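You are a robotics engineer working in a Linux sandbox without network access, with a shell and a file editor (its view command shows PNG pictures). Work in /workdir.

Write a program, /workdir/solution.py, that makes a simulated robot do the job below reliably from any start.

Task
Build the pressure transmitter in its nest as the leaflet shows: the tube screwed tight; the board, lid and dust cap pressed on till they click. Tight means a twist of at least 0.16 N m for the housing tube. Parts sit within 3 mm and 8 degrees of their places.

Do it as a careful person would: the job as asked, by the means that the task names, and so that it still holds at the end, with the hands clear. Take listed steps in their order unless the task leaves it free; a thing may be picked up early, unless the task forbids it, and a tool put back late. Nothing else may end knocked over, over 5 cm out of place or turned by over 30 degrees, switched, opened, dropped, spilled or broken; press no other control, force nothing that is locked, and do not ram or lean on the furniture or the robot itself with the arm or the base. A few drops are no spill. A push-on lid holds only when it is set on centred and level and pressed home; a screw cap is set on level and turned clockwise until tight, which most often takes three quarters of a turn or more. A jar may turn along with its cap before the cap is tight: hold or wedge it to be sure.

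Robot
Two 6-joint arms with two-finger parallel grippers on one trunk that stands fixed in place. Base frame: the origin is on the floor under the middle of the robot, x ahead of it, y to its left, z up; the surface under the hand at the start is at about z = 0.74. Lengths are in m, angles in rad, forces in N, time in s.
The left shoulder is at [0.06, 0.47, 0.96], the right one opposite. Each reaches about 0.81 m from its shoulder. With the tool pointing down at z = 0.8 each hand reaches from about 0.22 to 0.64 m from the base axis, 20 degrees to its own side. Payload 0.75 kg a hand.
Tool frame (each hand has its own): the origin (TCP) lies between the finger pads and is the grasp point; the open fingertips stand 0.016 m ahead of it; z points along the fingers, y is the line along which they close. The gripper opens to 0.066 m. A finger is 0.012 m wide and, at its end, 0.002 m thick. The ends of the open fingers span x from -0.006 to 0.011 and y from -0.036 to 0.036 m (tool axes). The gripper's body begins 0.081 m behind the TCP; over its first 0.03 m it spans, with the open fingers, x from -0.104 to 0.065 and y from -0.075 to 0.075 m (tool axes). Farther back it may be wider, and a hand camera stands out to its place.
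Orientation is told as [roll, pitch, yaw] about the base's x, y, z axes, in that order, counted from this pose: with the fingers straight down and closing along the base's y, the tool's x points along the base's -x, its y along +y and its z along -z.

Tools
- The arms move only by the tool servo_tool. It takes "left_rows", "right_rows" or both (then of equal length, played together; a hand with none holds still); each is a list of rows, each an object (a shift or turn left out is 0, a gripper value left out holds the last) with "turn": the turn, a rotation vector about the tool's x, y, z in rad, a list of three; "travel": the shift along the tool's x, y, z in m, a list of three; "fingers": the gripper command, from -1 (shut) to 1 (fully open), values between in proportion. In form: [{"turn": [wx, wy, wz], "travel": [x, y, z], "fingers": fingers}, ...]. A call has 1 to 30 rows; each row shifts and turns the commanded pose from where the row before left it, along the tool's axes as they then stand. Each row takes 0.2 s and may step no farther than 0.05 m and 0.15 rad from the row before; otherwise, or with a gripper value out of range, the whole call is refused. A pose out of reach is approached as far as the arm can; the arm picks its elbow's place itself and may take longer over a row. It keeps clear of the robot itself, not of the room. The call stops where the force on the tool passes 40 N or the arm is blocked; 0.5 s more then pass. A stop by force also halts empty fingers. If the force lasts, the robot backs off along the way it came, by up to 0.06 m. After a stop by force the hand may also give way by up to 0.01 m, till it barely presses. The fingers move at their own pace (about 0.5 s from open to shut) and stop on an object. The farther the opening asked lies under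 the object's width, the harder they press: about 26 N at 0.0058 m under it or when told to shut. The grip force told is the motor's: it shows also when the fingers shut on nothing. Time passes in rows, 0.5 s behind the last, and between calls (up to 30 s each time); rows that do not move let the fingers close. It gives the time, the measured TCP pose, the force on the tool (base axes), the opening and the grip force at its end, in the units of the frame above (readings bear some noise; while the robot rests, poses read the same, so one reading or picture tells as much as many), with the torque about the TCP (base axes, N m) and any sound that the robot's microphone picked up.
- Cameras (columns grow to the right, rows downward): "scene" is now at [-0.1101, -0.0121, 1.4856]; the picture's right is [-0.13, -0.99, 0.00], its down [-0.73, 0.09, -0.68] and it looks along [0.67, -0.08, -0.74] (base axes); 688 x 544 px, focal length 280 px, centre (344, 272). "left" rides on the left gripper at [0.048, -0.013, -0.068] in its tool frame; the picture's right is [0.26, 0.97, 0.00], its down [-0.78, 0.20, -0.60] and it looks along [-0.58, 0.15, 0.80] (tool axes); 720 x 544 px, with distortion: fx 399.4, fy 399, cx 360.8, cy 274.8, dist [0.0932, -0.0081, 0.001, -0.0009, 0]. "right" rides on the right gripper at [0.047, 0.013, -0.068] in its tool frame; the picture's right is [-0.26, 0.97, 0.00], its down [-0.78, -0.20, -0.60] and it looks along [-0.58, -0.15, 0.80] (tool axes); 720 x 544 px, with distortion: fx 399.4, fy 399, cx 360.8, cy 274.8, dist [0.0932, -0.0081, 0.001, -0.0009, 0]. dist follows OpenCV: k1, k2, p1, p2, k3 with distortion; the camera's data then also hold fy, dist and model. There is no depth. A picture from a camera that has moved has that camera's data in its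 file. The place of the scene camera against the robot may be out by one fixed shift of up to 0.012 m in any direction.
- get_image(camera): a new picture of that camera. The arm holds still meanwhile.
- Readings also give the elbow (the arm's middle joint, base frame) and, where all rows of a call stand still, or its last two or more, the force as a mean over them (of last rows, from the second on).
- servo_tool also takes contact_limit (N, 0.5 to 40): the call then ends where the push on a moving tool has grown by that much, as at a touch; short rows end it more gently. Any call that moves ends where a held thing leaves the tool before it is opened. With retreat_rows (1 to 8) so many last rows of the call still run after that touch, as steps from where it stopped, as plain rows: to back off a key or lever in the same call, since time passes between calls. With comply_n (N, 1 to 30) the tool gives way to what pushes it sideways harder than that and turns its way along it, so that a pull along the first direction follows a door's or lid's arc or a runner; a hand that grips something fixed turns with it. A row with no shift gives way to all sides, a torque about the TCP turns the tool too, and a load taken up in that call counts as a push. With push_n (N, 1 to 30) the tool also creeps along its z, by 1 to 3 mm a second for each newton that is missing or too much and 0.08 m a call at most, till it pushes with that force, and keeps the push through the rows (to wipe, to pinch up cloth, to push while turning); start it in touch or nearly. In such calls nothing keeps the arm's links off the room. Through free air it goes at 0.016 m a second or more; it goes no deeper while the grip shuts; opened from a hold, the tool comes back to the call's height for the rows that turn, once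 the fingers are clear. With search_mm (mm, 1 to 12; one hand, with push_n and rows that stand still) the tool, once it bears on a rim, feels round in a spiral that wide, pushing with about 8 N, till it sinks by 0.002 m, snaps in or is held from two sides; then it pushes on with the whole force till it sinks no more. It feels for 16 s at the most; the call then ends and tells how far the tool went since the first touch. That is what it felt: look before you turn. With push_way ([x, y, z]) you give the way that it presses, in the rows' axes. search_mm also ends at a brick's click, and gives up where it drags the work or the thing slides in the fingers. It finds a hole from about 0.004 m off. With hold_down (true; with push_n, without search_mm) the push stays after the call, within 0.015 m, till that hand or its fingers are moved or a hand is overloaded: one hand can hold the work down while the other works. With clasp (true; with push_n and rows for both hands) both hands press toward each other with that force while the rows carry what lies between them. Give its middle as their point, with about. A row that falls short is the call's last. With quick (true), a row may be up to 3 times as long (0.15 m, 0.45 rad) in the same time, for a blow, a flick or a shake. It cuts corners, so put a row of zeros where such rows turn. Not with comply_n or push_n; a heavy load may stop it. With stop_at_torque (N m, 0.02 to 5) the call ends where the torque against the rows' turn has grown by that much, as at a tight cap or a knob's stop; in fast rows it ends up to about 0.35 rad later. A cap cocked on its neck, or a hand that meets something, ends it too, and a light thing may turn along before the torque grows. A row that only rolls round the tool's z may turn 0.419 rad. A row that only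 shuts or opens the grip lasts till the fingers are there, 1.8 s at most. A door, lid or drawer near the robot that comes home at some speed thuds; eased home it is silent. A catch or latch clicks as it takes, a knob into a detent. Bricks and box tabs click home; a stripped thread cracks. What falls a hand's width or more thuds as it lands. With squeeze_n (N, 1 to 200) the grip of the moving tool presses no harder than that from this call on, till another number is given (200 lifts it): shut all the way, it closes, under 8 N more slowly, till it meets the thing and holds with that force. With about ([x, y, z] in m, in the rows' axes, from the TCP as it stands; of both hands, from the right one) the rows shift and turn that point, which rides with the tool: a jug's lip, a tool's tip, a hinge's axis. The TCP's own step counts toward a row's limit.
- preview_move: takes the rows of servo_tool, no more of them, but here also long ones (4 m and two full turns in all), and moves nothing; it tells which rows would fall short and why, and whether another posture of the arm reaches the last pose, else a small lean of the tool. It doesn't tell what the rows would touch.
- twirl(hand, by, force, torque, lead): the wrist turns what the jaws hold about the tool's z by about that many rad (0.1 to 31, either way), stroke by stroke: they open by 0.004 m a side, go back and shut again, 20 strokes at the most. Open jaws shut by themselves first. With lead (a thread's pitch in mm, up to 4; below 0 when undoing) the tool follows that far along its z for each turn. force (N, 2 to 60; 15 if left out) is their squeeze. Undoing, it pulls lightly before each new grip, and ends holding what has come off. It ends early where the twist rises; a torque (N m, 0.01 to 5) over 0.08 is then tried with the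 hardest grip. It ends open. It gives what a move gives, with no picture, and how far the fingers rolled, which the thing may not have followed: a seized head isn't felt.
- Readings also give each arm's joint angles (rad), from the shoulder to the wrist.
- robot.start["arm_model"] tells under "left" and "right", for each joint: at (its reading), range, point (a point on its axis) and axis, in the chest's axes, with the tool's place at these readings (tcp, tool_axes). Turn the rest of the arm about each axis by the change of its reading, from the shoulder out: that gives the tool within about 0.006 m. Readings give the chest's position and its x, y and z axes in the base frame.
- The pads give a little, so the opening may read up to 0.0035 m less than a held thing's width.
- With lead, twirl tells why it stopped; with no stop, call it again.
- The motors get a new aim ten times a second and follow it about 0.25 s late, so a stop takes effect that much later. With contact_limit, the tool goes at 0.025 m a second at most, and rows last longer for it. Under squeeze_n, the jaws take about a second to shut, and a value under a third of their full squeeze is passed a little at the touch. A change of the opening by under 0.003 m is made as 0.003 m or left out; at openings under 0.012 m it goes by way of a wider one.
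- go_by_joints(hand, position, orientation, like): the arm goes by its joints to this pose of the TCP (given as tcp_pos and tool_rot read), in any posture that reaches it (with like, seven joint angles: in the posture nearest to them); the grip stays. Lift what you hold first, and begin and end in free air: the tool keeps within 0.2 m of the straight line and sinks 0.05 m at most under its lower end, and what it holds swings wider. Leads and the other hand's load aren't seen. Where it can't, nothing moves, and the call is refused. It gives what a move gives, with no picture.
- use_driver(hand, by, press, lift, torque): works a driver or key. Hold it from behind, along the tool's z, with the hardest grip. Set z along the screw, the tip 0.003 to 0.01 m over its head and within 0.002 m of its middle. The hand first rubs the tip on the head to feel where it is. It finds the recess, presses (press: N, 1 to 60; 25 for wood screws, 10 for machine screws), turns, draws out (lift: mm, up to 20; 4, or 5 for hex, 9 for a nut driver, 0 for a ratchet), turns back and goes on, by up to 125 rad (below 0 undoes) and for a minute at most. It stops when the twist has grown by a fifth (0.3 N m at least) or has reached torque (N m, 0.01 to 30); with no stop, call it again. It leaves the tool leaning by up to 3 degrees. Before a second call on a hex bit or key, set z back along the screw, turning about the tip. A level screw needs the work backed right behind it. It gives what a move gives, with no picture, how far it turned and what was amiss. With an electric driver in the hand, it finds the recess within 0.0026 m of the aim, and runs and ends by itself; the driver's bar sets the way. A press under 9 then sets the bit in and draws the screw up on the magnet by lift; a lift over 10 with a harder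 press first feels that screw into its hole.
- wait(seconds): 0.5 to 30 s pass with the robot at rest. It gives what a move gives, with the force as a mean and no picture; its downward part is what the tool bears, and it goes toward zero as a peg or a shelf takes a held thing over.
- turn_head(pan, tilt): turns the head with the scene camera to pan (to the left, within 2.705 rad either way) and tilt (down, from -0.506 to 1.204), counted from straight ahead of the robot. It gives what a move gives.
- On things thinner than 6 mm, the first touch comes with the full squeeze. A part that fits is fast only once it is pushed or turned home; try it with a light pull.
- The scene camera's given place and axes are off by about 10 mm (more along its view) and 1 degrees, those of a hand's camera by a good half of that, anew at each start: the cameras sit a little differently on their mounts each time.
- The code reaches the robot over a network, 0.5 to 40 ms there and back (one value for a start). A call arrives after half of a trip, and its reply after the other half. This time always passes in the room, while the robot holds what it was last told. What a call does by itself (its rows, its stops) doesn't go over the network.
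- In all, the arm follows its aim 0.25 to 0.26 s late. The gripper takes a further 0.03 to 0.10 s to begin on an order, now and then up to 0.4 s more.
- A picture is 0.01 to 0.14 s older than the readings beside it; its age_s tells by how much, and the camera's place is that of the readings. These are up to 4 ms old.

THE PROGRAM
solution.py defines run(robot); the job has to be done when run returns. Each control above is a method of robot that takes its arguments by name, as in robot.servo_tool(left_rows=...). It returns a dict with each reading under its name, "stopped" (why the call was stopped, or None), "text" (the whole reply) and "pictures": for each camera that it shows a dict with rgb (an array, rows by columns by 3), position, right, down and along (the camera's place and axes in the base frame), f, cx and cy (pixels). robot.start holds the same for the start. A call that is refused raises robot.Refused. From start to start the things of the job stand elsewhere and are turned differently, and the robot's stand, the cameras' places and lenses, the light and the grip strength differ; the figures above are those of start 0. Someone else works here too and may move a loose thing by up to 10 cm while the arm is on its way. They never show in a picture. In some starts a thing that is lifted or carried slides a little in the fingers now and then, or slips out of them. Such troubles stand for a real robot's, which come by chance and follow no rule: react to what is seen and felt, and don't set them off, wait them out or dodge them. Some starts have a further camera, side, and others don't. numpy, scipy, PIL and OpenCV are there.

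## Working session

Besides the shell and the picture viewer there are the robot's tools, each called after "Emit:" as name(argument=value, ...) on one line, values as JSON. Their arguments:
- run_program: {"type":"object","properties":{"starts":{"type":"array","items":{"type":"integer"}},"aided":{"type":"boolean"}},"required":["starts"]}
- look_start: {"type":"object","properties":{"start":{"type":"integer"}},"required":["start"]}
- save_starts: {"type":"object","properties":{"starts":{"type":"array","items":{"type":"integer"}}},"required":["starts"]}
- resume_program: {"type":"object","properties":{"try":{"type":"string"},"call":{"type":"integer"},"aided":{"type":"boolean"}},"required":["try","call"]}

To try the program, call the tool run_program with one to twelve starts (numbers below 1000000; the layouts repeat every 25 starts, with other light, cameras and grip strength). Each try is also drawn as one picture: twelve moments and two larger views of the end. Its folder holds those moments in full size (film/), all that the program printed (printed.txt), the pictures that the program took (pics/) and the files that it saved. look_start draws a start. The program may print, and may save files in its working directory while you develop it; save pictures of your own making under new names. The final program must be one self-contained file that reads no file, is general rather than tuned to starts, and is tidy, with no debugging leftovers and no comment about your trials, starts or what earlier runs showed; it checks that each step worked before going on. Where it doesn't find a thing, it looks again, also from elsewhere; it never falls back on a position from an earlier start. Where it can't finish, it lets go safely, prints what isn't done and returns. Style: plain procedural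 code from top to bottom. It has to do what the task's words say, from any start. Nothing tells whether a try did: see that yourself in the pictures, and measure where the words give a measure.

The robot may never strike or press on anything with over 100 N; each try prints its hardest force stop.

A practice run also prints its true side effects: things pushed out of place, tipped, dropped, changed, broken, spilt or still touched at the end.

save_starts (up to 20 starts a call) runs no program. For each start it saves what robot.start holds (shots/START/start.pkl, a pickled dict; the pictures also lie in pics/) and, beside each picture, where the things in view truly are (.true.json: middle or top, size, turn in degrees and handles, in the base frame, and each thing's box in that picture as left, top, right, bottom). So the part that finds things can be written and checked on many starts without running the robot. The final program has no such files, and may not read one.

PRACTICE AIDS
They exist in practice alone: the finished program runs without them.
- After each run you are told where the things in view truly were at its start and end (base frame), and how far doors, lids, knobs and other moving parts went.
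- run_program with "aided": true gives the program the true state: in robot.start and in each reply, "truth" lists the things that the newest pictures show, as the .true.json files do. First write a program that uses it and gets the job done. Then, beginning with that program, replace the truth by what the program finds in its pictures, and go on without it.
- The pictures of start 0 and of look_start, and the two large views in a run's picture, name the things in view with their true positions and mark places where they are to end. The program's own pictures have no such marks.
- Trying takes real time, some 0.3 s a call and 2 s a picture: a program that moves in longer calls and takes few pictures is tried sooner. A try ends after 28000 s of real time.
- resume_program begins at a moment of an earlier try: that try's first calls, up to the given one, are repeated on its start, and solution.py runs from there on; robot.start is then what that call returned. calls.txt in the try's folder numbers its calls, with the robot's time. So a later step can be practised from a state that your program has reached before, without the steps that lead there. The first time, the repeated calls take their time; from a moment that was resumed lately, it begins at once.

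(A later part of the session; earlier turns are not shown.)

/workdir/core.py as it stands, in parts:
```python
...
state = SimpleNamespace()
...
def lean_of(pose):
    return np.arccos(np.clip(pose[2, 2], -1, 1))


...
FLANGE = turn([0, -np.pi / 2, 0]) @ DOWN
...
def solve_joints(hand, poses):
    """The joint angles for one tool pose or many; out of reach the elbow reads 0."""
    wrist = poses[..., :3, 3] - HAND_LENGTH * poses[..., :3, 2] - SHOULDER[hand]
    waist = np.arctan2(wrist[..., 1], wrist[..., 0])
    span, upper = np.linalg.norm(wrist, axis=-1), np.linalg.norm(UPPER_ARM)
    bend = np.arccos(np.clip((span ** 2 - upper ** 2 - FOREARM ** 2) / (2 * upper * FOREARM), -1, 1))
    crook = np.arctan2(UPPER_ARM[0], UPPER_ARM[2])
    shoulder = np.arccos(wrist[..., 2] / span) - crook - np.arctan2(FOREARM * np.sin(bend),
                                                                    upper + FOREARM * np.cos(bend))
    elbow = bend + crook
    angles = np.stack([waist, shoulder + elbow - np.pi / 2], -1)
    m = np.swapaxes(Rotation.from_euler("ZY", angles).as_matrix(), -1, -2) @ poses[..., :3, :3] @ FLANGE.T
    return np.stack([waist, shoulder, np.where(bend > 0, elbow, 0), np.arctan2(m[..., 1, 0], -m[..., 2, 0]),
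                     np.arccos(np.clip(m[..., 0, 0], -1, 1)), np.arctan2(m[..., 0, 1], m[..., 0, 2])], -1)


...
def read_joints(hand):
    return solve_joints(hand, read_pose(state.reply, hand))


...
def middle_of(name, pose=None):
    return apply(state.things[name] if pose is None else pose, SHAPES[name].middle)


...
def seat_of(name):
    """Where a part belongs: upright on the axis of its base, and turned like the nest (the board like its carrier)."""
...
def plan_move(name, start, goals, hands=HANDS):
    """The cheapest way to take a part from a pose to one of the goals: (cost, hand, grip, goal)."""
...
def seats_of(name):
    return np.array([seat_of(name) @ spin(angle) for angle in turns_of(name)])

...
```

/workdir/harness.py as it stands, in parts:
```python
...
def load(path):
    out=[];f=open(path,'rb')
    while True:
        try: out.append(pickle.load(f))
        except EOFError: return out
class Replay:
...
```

```bash
cd /workdir && cat src/60_find.py src/70_plan.py src/80_handle.py src/90_run.py
```

```text
# ---------------------------------------------------------------- finding the loose things

LOOSE = ("holder", "tube", "port", "lid", "cell", "carrier", "cap")
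ON_HOLDER = {"gasket": shift(10 * MM, 0, 30 * MM), "board": shift(45 * MM, 0, 22.2 * MM)}


def things_but(*names):
    return [(name, pose) for name, pose in state.things.items() if name not in names]


def measured(views, name, pose, spread, reaches=(8, 5, 3, 2, 2)):
    body = unknown(name, pose, spread)
    fit(views, [body], reaches, things_but(name))
    return body


def recognise(view, name, place, reach=0.045):
    """The fitted body of a thing that rests near a place, or None."""
    spotted = spot(view, name, place, np.array([reach, reach]), (1 + (name == "holder")) * MM, RESTS[name])
    spotted = [(score, *aligned(view, name, pose, (-5, 0, 5) if name in PERIOD or lean_of(pose) > 0.1 else (0,), 20,
                                things_but(name)))
               for score, pose in spotted if score > max(0.25, spotted[0][0] - 0.35)]
    bodies = []
    for score, _, pose in sorted(spotted, key=lambda s: -s[1] - 0.2 * s[0])[:6]:
        bodies.append(measured([view], name, pose, (6, 6, 1, 0.7, 0.7, 8), (5, 4, 3, 2, 2)))
        bodies[-1].merit = bodies[-1].support + 0.3 * score
    best = max(bodies, key=lambda body: body.merit, default=None)
    return best if best and best.support > 0.45 and best.count > 40 else None


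def in_sight(hand, name, pose):
    """A test of tool poses: whether the camera would see a thing past the others."""
    points = apply(pose, SHAPES[name].corners[::5])

    def sees(tool):
        eye = (tool @ state.mount[hand])[:3, 3]
        return np.any([hidden(other, place, eye, points) for other, place in things_but(name, *ON_HOLDER)], 0).mean() < 0.15
    return sees


def nearer_hand(point):
    return min(HANDS, key=lambda hand: np.linalg.norm(point - SHOULDER[hand]) + 9 * (hand in state.held))


def examine(name, rough, wish=(0.09, 0, 0)):
    """Looks closely at the place where a thing seems to be, and notes its pose if it is there."""
    point = middle_of(name, rough)
    hand = nearer_hand(point)
    park(OTHER[hand])
    if not (go_to_see(hand, point, *wish, floor=CLUTTER, sees=in_sight(hand, name, rough))
            or go_to_see(hand, point, *wish, floor=CLUTTER)):
        return False
    view = look(hand)
    riders = [n for n in ON_HOLDER if name == "holder" and n in state.on_holder]
    for rider in riders:
        state.things.pop(rider, None)
    body = recognise(view, name, point)
    if body is None:
        return False
    state.things[name] = body.pose
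    for rider in riders:
        state.things[rider] = body.pose @ ON_HOLDER[rider]
    return True


def candidates(view, name):
    """The places at which the scene camera may be seeing a thing, the likeliest first."""
    found = []
    for score, pose in spot_in_scene(view, name, RESTS[name]):
        if score > 0.2 and all(np.linalg.norm(middle_of(name, pose) - middle_of(name, p)) > 0.04 for p in found):
            found.append(pose)
    return found[:3]


def find(name):
    """Searches the bench for a thing: with the scene camera first, then with the hands' cameras, patch by patch."""
    last = state.things.pop(name, None)
    park(*HANDS)
    places = candidates(survey(), name) + [last] * (last is not None)
    for wish in ((0.09, 0, 0), (0.09, -10, 40), (0.09, 10, -40)):
        if any(examine(name, pose, wish) for pose in places):
            return
    for x, y in itertools.product((0.55, 0.35), (0.0, 0.2, -0.2, 0.4, -0.4)):
        point = np.array([x, y, BENCH])
        hand = nearer_hand(point)
        park(OTHER[hand])
        if go_to_see(hand, point, 0.2, -10, floor=CLUTTER):
            score, pose = spot(look(hand), name, point, np.array([0.14, 0.14]), 2 * MM, RESTS[name])[0]
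            if score > 0.3 and examine(name, pose):
                return
    raise Stuck(f"the {name} was not found")


def take_stock():
    view = survey()
    for name in LOOSE:
        for pose in candidates(view, name)[:1]:
            state.things[name] = pose
    for name in sorted(LOOSE, key=lambda n: (n != "holder", -middle_of(n)[1] if n in state.things else 9)):
        if name not in state.things or not examine(name, state.things[name]):
            find(name)

# ---------------------------------------------------------------- choosing grips

def part(base, rise, entry, height, width, squeeze=200, fit=None):
    return SimpleNamespace(base=base, rise=rise * MM, entry=entry * MM, height=height * MM, width=width * MM,
                           squeeze=squeeze, fit=None if fit is None else fit * MM)


# In the leaflet's order. Each part sits on its base, its origin this much higher (rise); it is clear of the base when
# lifted by its entry. It is gripped at a height, across a width. A push fit meets its base so far above its seat.
PARTS = {
    "port": part("nest", rise=10.7, entry=25, height=31, width=41),
    "gasket": part("port", rise=43.9, entry=8, height=4.2, width=22, squeeze=3),
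    "cell": part("port", rise=46, entry=6, height=8, width=26),
    "carrier": part("cell", rise=8, entry=6, height=7, width=32),
    "board": part("carrier", rise=11, entry=14, height=31, width=1.6, fit=2),
    "tube": part("port", rise=34, entry=70, height=62, width=40),
    "lid": part("tube", rise=73, entry=7, height=12.5, width=40, fit=2),
    "cap": part("lid", rise=16.2, entry=12.5, height=10, width=17.5, fit=2),
}
PINCH = np.array([3.5, 0, 14]) * MM
GAP = 11 * MM


def seat_of(name):
    """Where a part belongs: upright on the axis of its base, and turned like the nest (the board like its carrier)."""
    base = state.things[PARTS[name].base]
    place = apply(base, [0, 0, PARTS[name].rise + PARTS[name].entry / 2]) - UP * PARTS[name].entry / 2
    yaw = yaw_of(state.things["nest"])
    if name == "board":
        yaw += wrap(yaw_of(base) - yaw, np.pi)
    return shift(*place) @ spin(yaw)


def turns_of(name):
    """The turns about its axis with which a part may be seated."""
    return np.arange(0, 360, {"board": 360}.get(name, PERIOD.get(name, 15))) * DEG


def grips_of(name):
    """The tool poses, in the part's frame, in which the fingers can hold it."""
    step, first = {"board": (180, 0), "port": (30, 0)}.get(name, (15, 0))
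    return np.array([slanted(azimuth * DEG, slant * DEG, (0, 0, PARTS[name].height)) @ shift(*-PINCH)
                     for azimuth in range(first, 360, step) for slant in range(-180, 180, 6)])


def width_of(name, grip):
    across = SHAPES[name].corners @ grip[:3, 1]
    return PARTS[name].width if name != "port" else np.ptp(across) - 0.4 * MM


def strain(hand, poses):
    """How awkward tool poses are for an arm; without bounds if it cannot take them and lift from them."""
    joints = solve_joints(hand, poses) - state.errors[hand][:6]
    spare = np.minimum(joints - LOWEST, HIGHEST - joints)
    slant = np.arccos(np.clip(-poses[..., 2, 2], -1, 1))
    cost = ((slant / 0.5) ** 2 + (joints[..., 3] / 0.9) ** 2 + (joints[..., 5] / 1.5) ** 2
            + (np.maximum(0.3 - spare, 0) ** 2).sum(-1) * 20)
    fits = (spare > 0.04).all(-1) & reachable(hand, shift(z=0.04) @ poses) & (slant < 70 * DEG)
    return np.where(fits, cost, np.inf)


def grip_costs(hand, name, pose, grips, skip=()):
    """What each grip costs on a part in this pose: the arm's strain, and the lack of room for the hand."""
    poses = pose @ grips
    cost = strain(hand, poses) + np.where(np.abs(poses[..., 2, 1]) < 0.12, 0, np.inf)
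    able = np.isfinite(cost)
    if able.any():
        width = PARTS[name].width + 6 * MM * (name == "port" and lean_of(pose.reshape(-1, 4, 4)[0]) > 0.5)
        heights, fingers = height_map((name, *skip)), finger_points(width, width + GAP)
        near, far = (headroom(heights, poses[able], fingers, margin) for margin in (2 * MM, 6 * MM))
        body = headroom(heights, poses[able], BODY_POINTS, 8 * MM)
        own = np.broadcast_to(body_clear(name, grips), cost.shape)[able]
        cost[able] += np.where((near > 0.3 * MM) & (body > 5 * MM) & own, 0, np.inf) + 1.5 * (far < 0)
    return cost


def body_clear(name, grips):
    """Whether the gripper's body stays clear of the part that it holds."""
    return np.array([apply(inverse(grip), SHAPES[name].corners)[:, 2].min() > -0.058 for grip in grips])


def plan_move(name, start, goals, hands=HANDS):
    """The cheapest way to take a part from a pose to one of the goals: (cost, hand, grip, goal)."""
    grips, best = grips_of(name), (np.inf, None, None, None)
    for hand in hands:
        costs = grip_costs(hand, name, start, grips)
        able = np.isfinite(costs)
        if able.any():
            costs = costs[able] + 1.3 * grip_costs(hand, name, goals[:, None], grips[able])
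            goal, grip = np.unravel_index(costs.argmin(), costs.shape)
            if costs[goal, grip] < best[0]:
                best = costs[goal, grip], hand, grips[able][grip], goals[goal]
    return best


def seats_of(name):
    return np.array([seat_of(name) @ spin(angle) for angle in turns_of(name)])

# ---------------------------------------------------------------- picking up and setting down

def nearest_turn(name, goal, pose):
    """The goal, turned about its axis as near to a pose as the part's symmetry allows."""
    turned = change_of(inverse(goal) @ pose)[5]
    return goal @ spin(turned - (wrap(turned, PERIOD[name] * DEG) if name in PERIOD else 0))


def resight(view, name):
    """Measures a resting part again from close by. Tells whether it is still there."""
    if name in state.on_holder:
        holder = unknown("holder", state.things["holder"], (3, 3, 2, 0.4, 0.4, 2))
        fit([view], [holder], screens=things_but("holder"))
        if holder.support < 0.5:
            return False
        state.things["holder"] = holder.pose
        for rider in state.on_holder:
            state.things[rider] = holder.pose @ ON_HOLDER[rider]
        body = measured([view], name, state.things[name], (0.7, 0.7, 0.3, 1, 1, 1.5), (4, 3, 2, 2))
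    else:
        pose = aligned(view, name, state.things[name], (0,), 16, things_but(name))[1]
        body = measured([view], name, pose, (3, 3, 1.2, 0.7, 0.7, 4 * (name in PERIOD or lean_of(pose) > 0.1) + 0.01))
    if body.support < 0.45 or body.count < 30:
        return False
    state.things[name] = body.pose
    return True


def holding(hand):
    name, in_tool = state.held[hand]
    return abs(opening(hand) - state.gripped[hand]) < max(2.5 * MM, 0.2 * state.gripped[hand])


def pick(hand, name, grip):
    """Takes a part with a grip and lifts it. Tells whether it is in the fingers."""
    def above(room):
        tool = state.things[name] @ grip
        top = apply(state.things[name], SHAPES[name].corners)[:, 2].max()
        return shift(z=top + room - apply(tool, PINCH)[2]) @ tool

    width = width_of(name, grip)
    park(OTHER[hand])
    set_fingers(hand, min(OPEN, width + 0.036))
    if not travel(hand, above(0.045)):
        raise Stuck(f"there is no free way to the {name}")
    for room in (0.045, 0.012):
        if room < 0.02:
            heights = height_map((name,))
            wide = headroom(heights, above(room), finger_points(opening(hand)), 5 * MM) > 4 * MM
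            set_fingers(hand, opening(hand) if wide else width + GAP)
            glide(hand, above(room), 0.01)
        if not resight(look(hand), name):
            return False
    set_fingers(hand, width + GAP)
    settle(hand, above(0.012), PINCH, 0.6 * MM)
    goal = state.things[name] @ grip
    if not (glide(hand, shift(z=2 * MM) @ goal, 0.008) and settle(hand, goal, PINCH, 0.5 * MM)):
        return False
    set_fingers(hand, 0, PARTS[name].squeeze)
    tool = tool_pose(hand)
    in_tool = inverse(tool) @ state.things[name]
    if not -4.5 * MM < opening(hand) - width < 2 * MM:
        set_fingers(hand, width + GAP)
        glide(hand, above(0.03), 0.01)
        return False
    in_tool[1, 3] -= apply(in_tool, [0, 0, PARTS[name].height])[1]
    state.held[hand], state.gripped[hand] = (name, in_tool), opening(hand)
    del state.things[name]
    state.on_holder.discard(name)
    glide(hand, shift(z=0.02) @ tool, 0.005)
    return holding(hand)


def watch(worker, point):
    """Brings the other hand's camera to where it sees a point past the working hand."""
    hand, tool = OTHER[worker], tool_pose(worker)
    fingers = finger_poses(tool, opening(worker))
    points = point + block((-1, 1), (-1, 1), (-1, 0.3)) * 8 * MM
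    across = np.arctan2(tool[1, 0], tool[0, 0]) - bearing(hand, point)

    def sees(pose):
        eye = (pose @ state.mount[hand])[:3, 3]
        screens = [("finger", finger) for finger in fingers] + things_but("nest", *state.built)
        return np.any([hidden(name, place, eye, points) for name, place in screens], 0).mean() < 0.2

    set_fingers(hand, OPEN)
    swivel = np.clip(wrap(across, np.pi) / DEG, -15, 15)
    return (go_to_see(hand, point, 0.08, 32, swivel, floor=0.03, sees=sees)
            or go_to_see(hand, point, 0.08, 32, swivel, floor=0.03))


def fit_stack(views, body, reaches):
    """Fits a part together with the nest and the parts in it, which tie the cameras to each other."""
    shown = [name for name in state.built if name != body.name]
    stack = [unknown(name, state.things[name], (0.25, 0.25, 0.2, 0.2, 0.2, 1)) for name in shown]
    nest = unknown("nest", state.things["nest"], FIXED)
    fit(views, [body, nest] + stack, reaches, things_but("nest", body.name, *shown), camera_spread=(0.8, 0.25))
    for member in stack:
        state.things[member.name] = member.pose
    return body


def gauge(hand):
    """Measures the held part against the stack with both cameras, and notes how it sits in the fingers."""
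    name, in_tool = state.held[hand]
    views = [look(hand), look(OTHER[hand])]
    tool = views[0].tool
    body = unknown(name, tool @ in_tool, (2, 1, 2, 1.5, 4, 1.5), tool @ shift(*PINCH))
    fit_stack(views, body, (8, 6, 4, 3, 2, 2))
    if body.support > 0.45:
        state.held[hand] = name, inverse(tool) @ body.pose
    return body.support > 0.45


def held_pose(hand):
    return tool_pose(hand) @ state.held[hand][1]


def tool_for(hand, pose):
    """The tool pose that brings the held part to a pose."""
    name, in_tool = state.held[hand]
    return nearest_turn(name, pose, held_pose(hand)) @ inverse(in_tool)


def lower(hand, goal, point, step=1.5 * MM):
    """Lowers the tool along the upright through a goal till it is there or rests on something.

    Returns how far above the goal it has stopped.
    """
    left = -miss_of(hand, goal, point)[2]
    while left > 0.3 * MM:
        lag_change = state.lag_change[hand].copy()
        wanted = min(step, max(left, MM))
        moved = inch(hand, shift(z=left - wanted) @ goal, point)
        before, left = left, -miss_of(hand, goal, point)[2]
        if not moved or before - left < 0.3 * wanted:
            state.lag_change[hand] = lag_change
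            break
    return left


def let_go(hand, lift):
    name, _ = state.held[hand]
    state.things[name] = held_pose(hand)
    del state.held[hand]
    set_fingers(hand, min(OPEN, opening(hand) + GAP))
    glide(hand, shift(z=lift) @ tool_pose(hand), 0.008)


def line_up(hand, goal, clearance):
    """Holds the part this far above its seat, correcting by the cameras till it hangs straight over it."""
    name = state.held[hand][0]
    for _ in range(4):
        foot = state.held[hand][1][:3, 3]
        settle(hand, tool_for(hand, shift(z=clearance) @ goal(name)), foot)
        if not (holding(hand) and gauge(hand)):
            return False
        miss = miss_of(hand, tool_for(hand, shift(z=clearance) @ goal(name)), state.held[hand][1][:3, 3])
        if np.linalg.norm(miss[:2]) < 0.4 * MM and np.linalg.norm(miss[3:]) < 1.2 * DEG:
            break
    return True

# ---------------------------------------------------------------- the job

def begin(robot):
    """Clears the scene camera's view, finds the nest and calibrates both arms on it."""
    vars(state).update(
        robot=robot, reply=robot.start, clicks=0, on_holder=set(ON_HOLDER), things={}, built=[], held={}, gripped={}, aim={}, seat={}, sightings=[],
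        scene_shift=np.zeros(3), errors={hand: np.zeros(18) for hand in HANDS},
        lag_change={hand: np.zeros((2, 6)) for hand in HANDS},
        mount={hand: inverse(read_pose(robot.start, hand)) @ view_of(robot.start["pictures"][hand]).pose
               for hand in HANDS})
    for hand in HANDS:
        state.aim[hand] = read_joints(hand)
        swing(hand, parking(hand))
    for pan, tilt in ((0, 0.95), (0.25, 0.85), (-0.25, 0.85)):
        robot.turn_head(pan=pan, tilt=tilt)
        view = survey()
        score, rough = spot_in_scene(view, "nest", [0])[0]
        if score > 0.5:
            break
    else:
        raise Stuck("the nest was not found")
    state.things["nest"] = rough @ spin(np.pi * (np.sin(yaw_of(rough)) > 0))
    map_furniture(view)
    for hand in HANDS:
        calibrate(hand)
    refine_calibration()
    state.scene_shift = (state.things["nest"] - rough)[:3, 3] * [1, 1, 0]
    map_furniture(survey())
```

```bash
cd /workdir && cat harness.py solution.py jm.py build.py
```

```text
"""Development harness: logs replies for replay, draws fits, keeps checkpoints."""
import pickle, cv2, numpy as np, sys, time, os, zlib
np.set_printoptions(precision=2,suppress=True,linewidth=220)
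class Logged:
    def __init__(s,robot,n=0):
        s.robot=robot;s.start=robot.start;s.Refused=robot.Refused;s.n=n;s.f=open('replies.pkl','wb');s.truth={}
        s.keep('start',{},robot.start)
    def keep(s,name,kw,r):
        pickle.dump((name,kw,r),s.f);s.f.flush()
        if isinstance(r,dict):
            t=r.get('truth') or []
            for x in (t['things'] if isinstance(t,dict) else t): s.truth[x['name']]=x
    def __getattr__(s,name):
        def call(**kw):
            s.n+=1
            try: r=getattr(s.robot,name)(**kw)
            except s.Refused as e:
                s.keep(name,kw,str(e));print('REFUSED',name,e);raise
            s.keep(name,kw,r);return r
        return call
def load(path):
    out=[];f=open(path,'rb')
    while True:
        try: out.append(pickle.load(f))
        except EOFError: return out
class Replay:
    class Refused(Exception): pass
        s.log=load(path);s.start=s.log[0][2];s.i=0
    def __getattr__(s,name):
        def call(**kw):
            s.i+=1
            if s.i>=len(s.log): raise SystemExit('end of log')
            n,k,r=s.log[s.i]
            if n!=name: raise SystemExit(f'replay differs at {s.i}: {n} vs {name}')
            if isinstance(r,str): raise s.Refused(r)
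            return r
        return call
def overlay(c,view,bodies,pose=None,screens=(),size=None,scale=1):
    from types import SimpleNamespace
    v=SimpleNamespace(**vars(view));v.pose=view.pose if pose is None else pose
    im=v.rgb[...,::-1].copy();x0=y0=0
    if size:
        m=c.pixels_of(v,c.middle_of(*bodies[0]));x0=int(np.clip(m[0]-size/2,0,im.shape[1]-size));y0=int(np.clip(m[1]-size/2,0,im.shape[0]-size));im=im[y0:y0+size,x0:x0+size]
    im=cv2.resize(im,None,fx=scale,fy=scale,interpolation=cv2.INTER_CUBIC)
    for i,(n,p) in enumerate(bodies):
        pts,ways=c.outline(v,n,p,[b for j,b in enumerate(bodies) if j!=i]+list(screens),4)
        if not len(pts): continue
        px,ac=c.edge_pixels(v,pts,ways);off,cl=c.snap(v,px,ac,2)
        for q,o,k in zip(px,off,cl):
            q=((q-[x0,y0]+.5)*scale-.5).round().astype(int);cv2.circle(im,(int(q[0]),int(q[1])),1 if scale>1 else 0,(0,255,255) if k>.1 and abs(o)<1 else (255,0,255),-1)
    return im[::-1,::-1].copy()
def instrument(c):
    fit=c.fit;os.makedirs('fits',exist_ok=True)
    def drawn(views,bodies,*a,**k):
        cams=fit(views,bodies,*a,**k);drawn.n+=1
        if getattr(c.state,'quiet',False): return cams
        ims=[overlay(c,v,[(b.name,b.pose) for b in bodies],cam.pose,k.get('screens',()),320,2) for v,cam in zip(views,cams)]
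        im=np.hstack(ims);cv2.putText(im,' '.join(f'{b.name} {b.support:.2f}/{b.count}' for b in bodies),(5,20),0,.6,(0,255,255),2)
        cv2.imwrite(f'fits/{c.state.robot.n:04d}_{drawn.n:03d}_{bodies[0].name}.jpg',im);return cams
    drawn.n=0;c.fit=drawn
def checkpoint(c,tag):
    d={k:v for k,v in vars(c.state).items() if k!='robot'};d['sightings']=[type(v)(**{k:x for k,x in vars(v).items() if k in('hand','joints','seen_from','white')}) for v in d['sightings']];d['reply']={k:v for k,v in d['reply'].items() if k!='pictures'}
    pickle.dump((c.state.robot.n,d),open(f'ck_{tag}.pkl','wb'));print(f'== checkpoint {tag} after call {c.state.robot.n}')
def restore(c,robot,path):
    n,d=pickle.load(open(path,'rb'));vars(c.state).update(d);c.state.robot=Logged(robot,n)
NAMES={'pressure port':'port','sealing gasket':'gasket','measuring cell':'cell','board carrier':'carrier','circuit board':'board','housing tube':'tube','connector lid':'lid','dust cap':'cap','parts holder':'holder','transmitter leaflet':'leaflet'}
LOG=None
def log(*a):
    global LOG
    if LOG is None: LOG=open('log.txt','w')
    print(*a,file=LOG,flush=True)
def compare(c,truth,out=print):
    for t in truth.values():
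        n=NAMES.get(t['name'])
        if n in c.state.things:
            p=c.state.things[n];lean=np.degrees(c.lean_of(p));yaw=np.degrees(c.yaw_of(p) if lean<45 else np.arctan2(p[1,2],p[0,2]))
            per=360 if lean>45 else c.PERIOD.get(n,1e-9)
            out(f"{n:8s}",np.array(t['centre']),(c.middle_of(n)-t['centre'])*1000,'lean %.1f/%s'%(lean,t['tilt']),'dyaw %.1f'%c.wrap(yaw-t['yaw'],per))

def trace(c,*names):
    for n in names:
        def wrap(f,n):
            def g(*a,**k):
                r=f(*a,**k);h=a[0] if a and isinstance(a[0],str) and a[0] in c.HANDS else None;x=''
                if n in('inch','settle'): x=c.miss_of(a[0],a[1],a[2])*1000
                if n=='inch': x=f"{x} F{c.state.reply[h+'_wrist_force']} lag{(c.read_joints(h)-c.state.aim[h])*1000}"
                if n=='gauge':
                    nm=c.state.held[h][0];x=f"rel {c.change_of(c.inverse(c.nearest_turn(nm,c.seat_of(nm),c.held_pose(h)))@c.held_pose(h))*1000} intool {c.apply(c.state.held[h][1],[0,0,c.PARTS[nm].height])*1000} axis {c.state.held[h][1][:3,2]*1000}"
                if n=='set_fingers': x=f"{a[1]:.4f} -> {c.opening(h):.4f} {c.state.reply[h+'_gripper_force']}N"
                if n=='resight': x=f"{a[1]} {c.middle_of(a[1])*1000}"
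                if n=='plan_move': x=f"{a[0]} {r[0]:.2f} {r[1]} "+(f"q {c.solve_joints(r[1],a[1]@r[2])} {c.solve_joints(r[1],r[3]@r[2])}" if r[1] else '')
                log(c.state.robot.n,n,h or '',r if isinstance(r,(bool,float,np.bool_)) else '',x);return r
            return g
        setattr(c,n,wrap(getattr(c,n),n))
def tv(c,r,name):
    r.get_image(camera='scene')
    for k,t in r.truth.items():
        if NAMES.get(k) in name: log('TRUTH',k,t['centre'],t['yaw'],t['tilt'],t.get('foot_top_z'))
import sys; sys.path.insert(0,'/workdir')
import core as c, harness as H, numpy as np, time
from core import state,shift,MM,inverse
def run(robot):
    H.restore(c,robot,'/workdir/runs/011_start1/ck_stock.pkl');r=state.robot
    H.instrument(c);H.trace(c,'inch','settle','gauge','set_fingers','resight','plan_move','travel','watch','pick','lower','line_up')
    for name in ('port',):
        cost,hand,grip,goal=c.plan_move(name,state.things[name],c.seats_of(name))
        if not c.pick(hand,name,grip): return
        P=c.PARTS[name]
        c.travel(hand,shift(z=P.entry+0.012)@goal@inverse(state.held[hand][1]))
        c.watch(hand,goal[:3,3]+[0,0,0.03])
        c.line_up(hand,c.seat_of,P.entry+0.004)
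        c.lower(hand,c.tool_for(hand,shift(z=0.009)@c.seat_of(name)),state.held[hand][1][:3,3],0.003)
        c.line_up(hand,c.seat_of,0.009)
        left=c.lower(hand,c.tool_for(hand,shift(z=-0.004)@c.seat_of(name)),state.held[hand][1][:3,3])
        c.gauge(hand)
        c.let_go(hand,0.04);c.set_fingers(hand,c.OPEN)
        b=c.fit_stack([c.look(h) for h in c.HANDS],c.unknown(name,state.things[name],(1.5,1.5,2,2,2,3)),(6,4,3,2,2))
        state.things[name]=b.pose;state.built.append(name)
        H.log('final',name,b.support,c.change_of(inverse(c.nearest_turn(name,c.seat_of(name),b.pose))@b.pose)*1000);H.tv(c,r,[name])
        c.park(c.OTHER[hand],hand)
        H.checkpoint(c,name)
import sys,cv2,numpy as np
# jm.py cols scale files... -> v/a.png
cols,sc=int(sys.argv[1]),float(sys.argv[2]);ims=[]
for f in sys.argv[3:]:
    im=cv2.imread(f);im=cv2.resize(im,None,fx=sc,fy=sc,interpolation=cv2.INTER_AREA if sc<1 else cv2.INTER_CUBIC)
    cv2.putText(im,f.split('/')[-1][:-4],(5,im.shape[0]-6),0,0.45,(255,255,0),1);ims.append(im)
h=max(i.shape[0] for i in ims);w=max(i.shape[1] for i in ims)
ims=[cv2.copyMakeBorder(i,0,h-i.shape[0],0,w-i.shape[1],0) for i in ims]
while len(ims)%cols: ims.append(ims[0]*0)
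cv2.imwrite('v/a.png',np.vstack([np.hstack(ims[i:i+cols]) for i in range(0,len(ims),cols)]))
import glob,sys
s=''.join(open(f).read() for f in sorted(glob.glob('/workdir/src/*.py')))
open('/workdir/core.py','w').write(s.rstrip()+'\n')
```

```bash
cd /workdir && python3 - <<'E'
import re
p='src/30_arm.py';s=open(p).read()
s=s.replace('''    angles = np.stack([waist, shoulder + elbow - np.pi / 2], -1)
    m = np.swapaxes(Rotation.from_euler("ZY", angles).as_matrix(), -1, -2) @ poses[..., :3, :3] @ FLANGE.T
''','''    forearm = Rotation.from_euler("ZY", np.c_[waist.ravel(), (shoulder + elbow).ravel() - np.pi / 2]).inv()
    m = forearm.as_matrix().reshape(waist.shape + (3, 3)) @ poses[..., :3, :3] @ FLANGE.T
''')
open(p,'w').write(s)
E
python3 build.py && cat > t3.py <<'E'
import core as c, harness as H, numpy as np, pickle, time
from core import state
n,d=pickle.load(open('runs/011_start1/ck_stock.pkl','rb'));vars(state).update(d)
for k,p in state.things.items(): print(k,c.middle_of(k)*1000,np.degrees(c.lean_of(p)))
for name in c.PARTS:
    t=time.time()
    cost,hand,grip,goal=c.plan_move(name,state.things[name],c.seats_of(name))
    print(name,cost,hand,time.time()-t)
    if hand: print('  ',c.solve_joints(hand,state.things[name]@grip),c.solve_joints(hand,goal@grip), np.degrees(np.arccos(-(goal@grip)[2,2])))
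    state.things[name]=c.seat_of(name);state.built.append(name)
E
python3 t3.py
```

```text
nest [454.96   1.62 756.97] 0.0
holder [442.34 145.99 756.29] 0.2637709729375395
tube [ 420.49 -257.97  758.83] 90.5277474384064
port [547.63  85.23 764.46] 0.1816589808610268
lid [ 451.24 -158.21  752.87] 0.5877394096831297
cell [454.73 257.97 746.03] 0.24883901622847923
carrier [516.95 -43.28 752.17] 0.13236795850087976
cap [ 517.52 -114.78  748.15] 0.0015998087039780708
gasket [442.27 136.03 771.26] 0.2637709729375395
board [442.19 101.05 780.15] 0.2637709729375395
port 1.0674625457219138 left 0.07406878471374512
   [-0.68  0.96  0.98  0.05  0.89 -0.16] [-0.85  0.91  1.05 -0.07  0.88  0.23] 18.000000000000007
gasket 8.863707198684846 left 0.20832514762878418
   [-0.73  0.83  1.2   0.04  1.21  0.3 ] [-0.85  1.07  0.63 -0.05  1.34 -2.69] 6.000000000000026
cell 2.0824401552957053 left 0.2421116828918457
   [-0.53  0.53  1.95  0.22  0.37 -0.46] [-0.8   0.94  0.91 -0.24  1.08  0.85] 18.000000000000007
carrier inf None 0.1208498477935791
board 1.885449791381344 left 0.07176923751831055
   [-0.71  0.71  1.37 -0.2   0.93  0.97] [-0.83  0.98  0.66 -0.14  1.35  0.76] 11.999999999999988
tube 9.927294713726967 right 0.09191679954528809
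   [0.13 0.72 1.73 0.81 1.11 0.75] [ 0.63  0.86  1.12  0.94  1.04 -1.66] 48.00000000000001
lid 0.5536390274941447 right 0.18944048881530762
   [ 0.66  0.68  1.61  0.05  0.66 -0.16] [ 0.88  0.92  0.7  -0.02  1.31  0.09] 11.999999999999988
cap 3.8797949408601697 right 0.1302165985107422
   [ 0.64  0.8   1.42  0.11  0.51 -0.21] [ 0.81  0.74  1.03  0.24  1.01 -0.6 ] 24.000000000000004
```

View /workdir/start0/pics/000_scene.png

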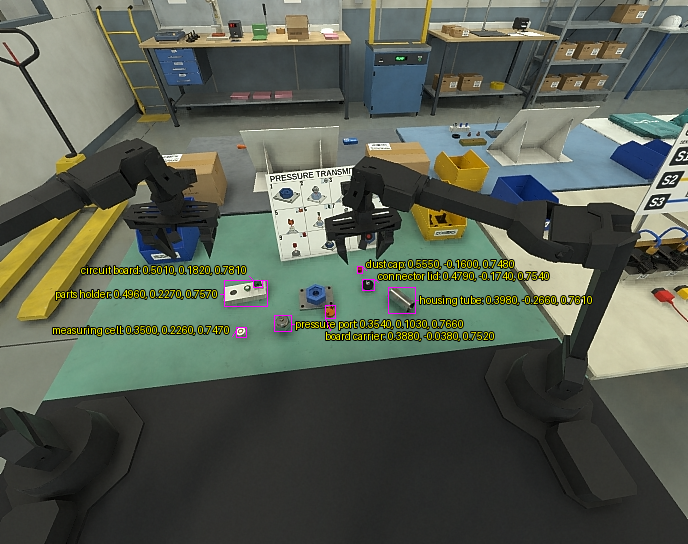

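Emit:
resume_program(try="011_start1", call=59, aided=true)

```text
start 1: the program ran to its end; ended at 156 s after 51 calls; force stops 0; side effects: none; picture: runs/013_start1/film.png
truly, at the start (base frame, m): pressure port middle [0.543, 0.083, 0.766], turned -62.0 degrees; sealing gasket middle [0.438, 0.134, 0.772], turned -91.0 degrees; measuring cell middle [0.451, 0.256, 0.747], turned -76.0 degrees; board carrier middle [0.513, -0.044, 0.752], turned 55.0 degrees; circuit board middle [0.438, 0.099, 0.781], turned -91.0 degrees; housing tube middle [0.414, -0.259, 0.761], turned -66.0 degrees; connector lid middle [0.445, -0.16, 0.754], turned 113.0 degrees; dust cap middle [0.515, -0.115, 0.748], turned 138.0 degrees; parts holder middle [0.438, 0.144, 0.757], turned -91.0 degrees
truly, at the end (base frame, m): pressure port middle [0.45, 0.0, 0.777], turned -90.0 degrees; sealing gasket middle [0.438, 0.134, 0.772], turned -91.0 degrees; measuring cell middle [0.451, 0.256, 0.747], turned -76.0 degrees; board carrier middle [0.513, -0.044, 0.752], turned 55.0 degrees; circuit board middle [0.438, 0.099, 0.781], turned -91.0 degrees; housing tube middle [0.414, -0.259, 0.761], turned -66.0 degrees; connector lid middle [0.445, -0.16, 0.754], turned 113.0 degrees; dust cap middle [0.515, -0.115, 0.748], turned 138.0 degrees; parts holder middle [0.438, 0.144, 0.757], turned -91.0 degrees
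== checkpoint port after call 110
```

```bash
cd /workdir && cat runs/013_start1/log.txt; ls runs/013_start1/fits; python3 jm.py 2 0.6 $(ls runs/013_start1/fits/* | tail -6)
```

```text
59 plan_move   port 1.07 left q [-0.68  0.96  0.98  0.05  0.89 -0.16] [-0.85  0.91  1.05 -0.07  0.88  0.23]
60 travel right True 
61 set_fingers left True 0.0660 -> 0.0659 0.1N
62 travel left True 
63 resight  True port [547.4   85.01 764.23]
64 set_fingers left True 0.0659 -> 0.0659 0.1N
66 resight  True port [547.41  84.96 764.17]
67 set_fingers left True 0.0520 -> 0.0521 0.0N
68 inch left True [ 0.41 -0.23 -0.01 -2.71 -0.76  1.78] F[-11.9, 9.5, 1.3] lag[ 2.8  11.29 14.81 -5.71 -1.33  8.42]
68 settle left True [ 0.41 -0.23 -0.01 -2.71 -0.76  1.78]
70 inch left True [-0.24  0.36  0.04  4.5   2.66  2.9 ] F[2.2, -1.9, 4.2] lag[-1.74  7.82  2.7   0.61  0.12  0.36]
70 settle left True [-0.24  0.36  0.04  4.5   2.66  2.9 ]
71 set_fingers left True 0.0000 -> 0.0407 33.1N
72 pick left True 
73 travel left True 
74 set_fingers right True 0.0660 -> 0.0659 0.1N
75 travel right True 
75 watch left True 
76 inch left True [ 0.27 -1.3   1.54 -4.76  1.79  1.39] F[-5.6, 6.4, -0.3] lag[-3.    7.8  22.22  4.16  0.92  0.28]
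77 inch left True [ 0.39 -1.74  2.05 -5.75 -0.78  2.  ] F[-9.3, 9.8, -0.7] lag[-2.01  9.03 22.81  2.94 -3.24  2.45]
78 inch left True [-0.66 -0.47  0.44 -3.94  0.07  1.01] F[-9.4, 11.0, -0.6] lag[-1.99 11.85 16.86  6.63  0.24  0.98]
79 inch left True [  2.94  -2.57   4.76  -8.75 -10.72  -1.57] F[12.3, -13.7, -6.6] lag[-2.55 45.34  7.16  4.22  3.97 -0.45]
80 inch left True [-1.58 -0.74 -0.86 -0.82  0.51 -0.69] F[-0.7, 1.0, -8.3] lag[ 0.14 45.32 13.91 -3.36  7.46  2.27]
81 inch left True [-0.69 -1.79  1.15 -6.55  0.91 -1.6 ] F[11.4, -13.2, -6.9] lag[ 3.58 46.57  0.52  2.42  8.46 -2.4 ]
81 settle left True [-0.69 -1.79  1.15 -6.55  0.91 -1.6 ]
83 gauge left False rel [-0.28  1.89 27.85  6.15  2.43  1.6 ] intool [ 3.77 -0.   13.66] axis [-313.32   -3.38 -949.64]
83 line_up left False 
84 inch left True [ 1.4  -0.99  2.5  -0.08 -3.36 -1.48] F[1.1, -1.7, 0.7] lag[ 2.99  6.72 11.44  3.92 -0.09 -1.26]
85 inch left True [ 0.68 -0.94  1.01 -5.75 -0.78  0.99] F[-7.6, 9.1, -0.3] lag[ 1.76  8.02 17.39  1.09  7.81 -2.09]
86 inch left True [ 0.92 -0.73  3.01 -9.86 -3.77  3.29] F[-10.5, 11.3, -0.6] lag[ 1.24 15.45 10.94  4.99 14.36  0.  ]
87 inch left True [-0.34  0.33 -0.12  5.23 -2.87 -1.89] F[2.2, -2.4, -0.6] lag[-0.14 16.14  2.01 -3.82  8.25  5.11]
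88 inch left True [ 0.18  0.45  1.91 -1.24  1.38 -1.05] F[-3.5, 4.6, 0.1] lag[ 1.88 13.65  1.37  0.85  5.3   1.52]
88 lower left -0.00244380381387288 
89 inch left True [ 0.31  0.37  2.34 -0.83  0.52 -0.74] F[11.3, -14.2, -10.5] lag[-2.54 49.81  2.02  3.95 -6.01 -3.07]
90 inch left True [ 0.8  -0.39  1.54  0.06  0.97  1.25] F[7.3, -8.5, -10.1] lag[ -2.25  46.92  10.31  -1.55 -11.13   0.51]
91 inch left True [ 0.5  -0.8  -0.25 -4.5  -3.38 -4.11] F[-11.5, 11.9, -0.5] lag[-1.83 12.77 13.94 -0.65  1.9  -1.6 ]
92 inch left True [ 0.99 -0.3   1.05 -0.1  -3.33  0.49] F[1.8, -3.0, 0.9] lag[-1.37 12.43  6.61 -1.26  6.64  1.01]
93 inch left True [ 1.03 -0.38  0.75 -1.9  -4.19  0.49] F[-9.5, 10.7, -1.9] lag[-1.56 13.25 15.44 -2.56 -0.61  0.09]
94 inch left True [ 0.87 -0.36  0.75 -3.72 -5.05  2.49] F[-7.8, 8.8, -0.7] lag[-1.37 15.48 10.61 -4.06 16.29  1.95]
94 settle left True [ 0.87 -0.36  0.75 -3.72 -5.05  2.49]
96 gauge left False rel [-0.93 -0.11  8.25  0.75  6.22 -2.49] intool [ 3.77 -0.   13.66] axis [-313.32   -3.38 -949.64]
96 line_up left False 
97 inch left True [ 0.29  0.1   0.09 -0.03 -1.17  1.87] F[0.9, -2.3, 0.6] lag[-1.41 16.33  3.29 -4.39 11.84  2.16]
98 inch left True [ 0.21 -0.04  0.29  3.59  0.55 -2.14] F[-3.8, 3.1, 0.7] lag[-1.12  9.05 12.18 -5.87  1.73 -0.49]
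99 inch left True [ 0.39  0.   -0.59 -0.01 -1.19 -2.13] F[-10.1, 11.7, -0.1] lag[-1.87  8.81 16.34 -4.07 -0.88 -2.5 ]
100 inch left True [ 0.1   0.01 -1.4  -2.15  0.97  1.94] F[-12.2, 13.3, 2.1] lag[-2.31  7.95 14.05 -3.38 13.58  0.28]
100 lower left 0.00785353220162277 
102 gauge left False rel [-0.08 -0.05  3.85  2.35  0.21 -1.94] intool [ 3.77 -0.   13.66] axis [-313.32   -3.38 -949.64]
103 set_fingers left True 0.0517 -> 0.0517 0.1N
105 set_fingers left True 0.0660 -> 0.0655 0.1N
final port 0.35562632696390656 [ 0.48  0.05  2.85  3.04 -6.34 -2.75]
TRUTH pressure port [0.45, 0.0, 0.777] -90.0 0 [0.751, 0.803]
109 travel right True 
110 travel left True 
0063_001_port.jpg
0066_002_port.jpg
0083_003_port.jpg
0096_004_port.jpg
0102_005_port.jpg
0107_006_port.jpg
```

View /workdir/v/a.png

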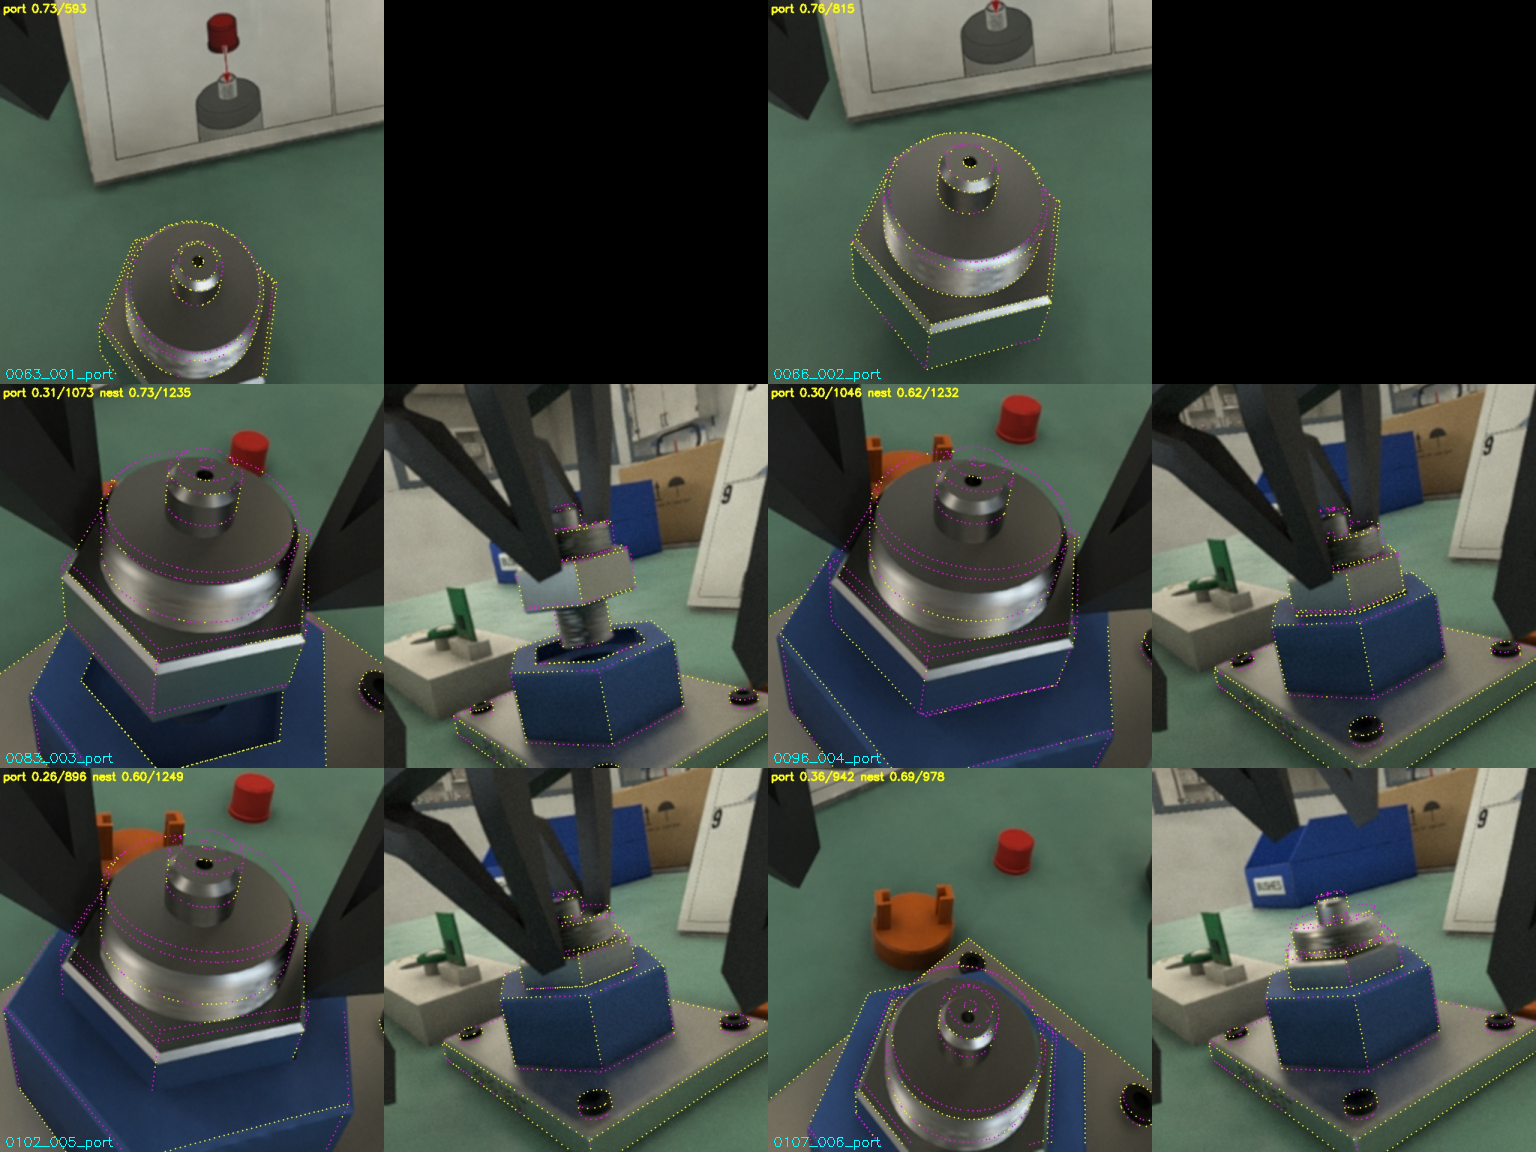

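```bash
cd /workdir && cat > rp.py <<'E'
import sys,os,importlib.util
import core as c, harness as H, numpy as np
from core import state
os.makedirs('/tmp/rp',exist_ok=True);os.chdir('/tmp/rp')
run='/workdir/runs/'+sys.argv[1]
play=c.play
def p2(hand,aims,*a,**k):
    q0=c.read_joints(hand);a0=state.aim[hand].copy();r=play(hand,aims,*a,**k);q1=c.read_joints(hand)
    if np.abs(state.aim[hand]-a0).max()>0: print(state.robot.n,hand,'daim',(state.aim[hand]-a0)*1000,'dq',(q1-q0)*1000,'lag',(q1-state.aim[hand])*1000)
    return r
c.play=p2
sys.path.insert(0,'/workdir')
import solution
solution.run(H.Replay(run+'/replies.pkl'))
E
python3 rp.py 013_start1 2>&1 | cut -c1-200
```

```text
60 right daim [-484.57 -540.79   67.01   -7.    493.16 -123.42] dq [-475.   -549.21   63.93   -7.4   495.44 -117.24] lag [10.49 15.99 -4.35 -0.61  1.73  6.77]
62 left daim [ -603.25  1249.23 -1231.63    54.56  -331.79  -226.82] dq [ -596.54  1239.17 -1209.07    48.21  -334.26  -222.19] lag [ 1.85  4.44 22.19 -5.54  3.37  0.91]
65 left daim [ -1.07  38.93  58.44   4.67 -82.6   -7.09] dq [ -0.74  45.1   33.09   1.72 -76.17  -2.73] lag [ 2.63 11.15 -4.54 -9.36 10.52  8.07]
68 left daim [  0.     0.   -26.97   0.    21.51   0.  ] dq [ -0.53   0.82 -14.72   1.6   20.04  -0.69] lag [ 2.8  11.29 14.81 -5.71 -1.33  8.42]
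69 left daim [  5.84  50.21  33.27   1.16 -74.97  -2.88] dq [  0.69  47.89  18.02   9.62 -70.16 -15.79] lag [-2.35  8.98 -0.43  2.75  3.47 -4.5 ]
70 left daim [ 0.    2.25  0.   -9.69 -3.87 10.5 ] dq [  0.62   1.09   3.13 -11.83  -7.22  15.36] lag [-1.74  7.82  2.7   0.61  0.12  0.36]
72 left daim [  0.   -64.86 -20.04  -3.87  42.5    5.15] dq [  3.42 -21.8   -5.45  -6.16  38.87   9.21] lag [ 1.79 51.11 17.55 -2.98 -4.07  5.32]
73 left daim [-172.88  -46.35   52.76 -120.     17.27  375.7 ] dq [-177.54  -93.22   68.38 -109.73   21.46  363.88] lag [-2.88  4.24 33.16  7.29  0.12 -6.5 ]
75 right daim [  673.77   909.28  -203.85  1739.95 -1108.63 -1962.81] dq [  663.72   897.72  -186.85  1722.89 -1116.98 -1956.01] lag [ -1.03   1.5   16.15 -16.79  -4.15  11.98]
76 left daim [  5.    10.87   7.08  -0.94 -17.92   1.65] dq [  4.23  10.7    1.94  -0.96 -14.76   6.23] lag [-3.    7.8  22.22  4.16  0.92  0.28]
77 left daim [ 0.    0.   -1.68 -0.77  6.59  0.  ] dq [ 0.99  1.23 -1.08 -1.98  2.43  2.17] lag [-2.01  9.03 22.81  2.94 -3.24  2.45]
78 left daim [ 0.    0.   -4.72 -3.66  2.38  0.  ] dq [  0.02   2.82 -10.67   0.03   5.86  -1.47] lag [-1.99 11.85 16.86  6.63  0.24  0.98]
79 left daim [  0.   -34.18  24.2   -2.41  -6.9    0.  ] dq [-0.57 -0.7  14.51 -4.82 -3.17 -1.44] lag [-2.55 45.34  7.16  4.22  3.97 -0.45]
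80 left daim [  0.    -1.81 -20.29  10.14  -1.3    0.  ] dq [  2.69  -1.84 -13.54   2.56   2.19   2.72] lag [ 0.14 45.32 13.91 -3.36  7.46  2.27]
81 left daim [-5.24 -0.68 18.29  0.   -2.73  0.  ] dq [-1.8   0.58  4.89  5.77 -1.73 -4.66] lag [ 3.58 46.57  0.52  2.42  8.46 -2.4 ]
84 left daim [  0.    42.91   3.31 -11.34 -10.58   3.23] dq [ -0.59   3.06  14.23  -9.84 -19.13   4.37] lag [ 2.99  6.72 11.44  3.92 -0.09 -1.26]
85 left daim [  0.     8.93 -12.48   9.1   -9.08   0.  ] dq [-1.23 10.23 -6.53  6.26 -1.19 -0.83] lag [ 1.76  8.02 17.39  1.09  7.81 -2.09]
86 left daim [ 0.    6.2   0.   -4.14 -8.55  0.  ] dq [-0.52 13.64 -6.45 -0.24 -2.    2.1 ] lag [ 1.24 15.45 10.94  4.99 14.36  0.  ]
87 left daim [  5.2    0.    20.87  -3.52 -18.19   0.  ] dq [  3.83   0.69  11.94 -12.34 -24.3    5.11] lag [-0.14 16.14  2.01 -3.82  8.25  5.11]
88 left daim [-5.95  7.69  0.    5.52  0.   -3.31] dq [-3.93  5.2  -0.65 10.19 -2.95 -6.91] lag [ 1.88 13.65  1.37  0.85  5.3   1.52]
89 left daim [  4.75 -36.68   0.    -4.45  11.51   5.77] dq [ 0.33 -0.52  0.65 -1.36  0.2   1.18] lag [-2.54 49.81  2.02  3.95 -6.01 -3.07]
90 left daim [ 0.28 -2.66  0.    3.93  1.63  0.  ] dq [ 0.58 -5.55  8.28 -1.56 -3.49  3.58] lag [ -2.25  46.92  10.31  -1.55 -11.13   0.51]
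91 left daim [  0.    36.01 -15.07   1.74   2.43  -5.31] dq [  0.41   1.86 -11.43   2.63  15.46  -7.42] lag [-1.83 12.77 13.94 -0.65  1.9  -1.6 ]
92 left daim [  0.     0.    13.49  -5.44 -13.4    5.69] dq [ 0.46 -0.34  6.16 -6.05 -8.66  8.3 ] lag [-1.37 12.43  6.61 -1.26  6.64  1.01]
93 left daim [  0.     0.   -11.94   2.31  11.43   0.  ] dq [-0.19  0.81 -3.11  1.01  4.18 -0.92] lag [-1.56 13.25 15.44 -2.56 -0.61  0.09]
94 left daim [  0.     0.     0.     1.64 -12.25   0.  ] dq [ 0.18  2.24 -4.83  0.14  4.66  1.86] lag [-1.37 15.48 10.61 -4.06 16.29  1.95]
97 left daim [ 0.    0.   12.49  0.39 -6.92  0.  ] dq [ -0.04   0.85   5.17   0.07 -11.37   0.21] lag [-1.41 16.33  3.29 -4.39 11.84  2.16]
98 left daim [ 0.    6.49  0.    0.77 -2.06  0.  ] dq [  0.29  -0.79   8.9   -0.7  -12.17  -2.65] lag [-1.12  9.05 12.18 -5.87  1.73 -0.49]
99 left daim [  0.     4.56 -10.34   0.21   8.22   0.  ] dq [-0.75  4.32 -6.18  2.    5.61 -2.02] lag [-1.87  8.81 16.34 -4.07 -0.88 -2.5 ]
100 left daim [  0.     2.12   0.     1.7  -13.06   0.  ] dq [-0.44  1.26 -2.3   2.39  1.4   2.78] lag [-2.31  7.95 14.05 -3.38 13.58  0.28]
104 left daim [  0.   -96.22 -33.55   8.88  93.67  -6.61] dq [  0.39 -61.52 -35.51   7.21  89.84  -5.93] lag [-0.33 43.71  9.36 -2.17  2.2   2.24]
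109 right daim [ -673.77  -909.28   203.85 -1739.95  1108.63  1970.81] dq [ -678.67  -902.37   195.86 -1725.83  1106.2   1950.96] lag [ -5.95  14.09   0.24   3.22  -2.76 -10.34]
110 left daim [  766.96 -1187.89  1139.61    70.12   402.22  -161.06] dq [  765.75 -1208.93  1130.73    71.43   398.93  -163.28] lag [-0.16 17.31 -1.19 -2.1  -1.12  3.26]
== checkpoint port after call 110
```

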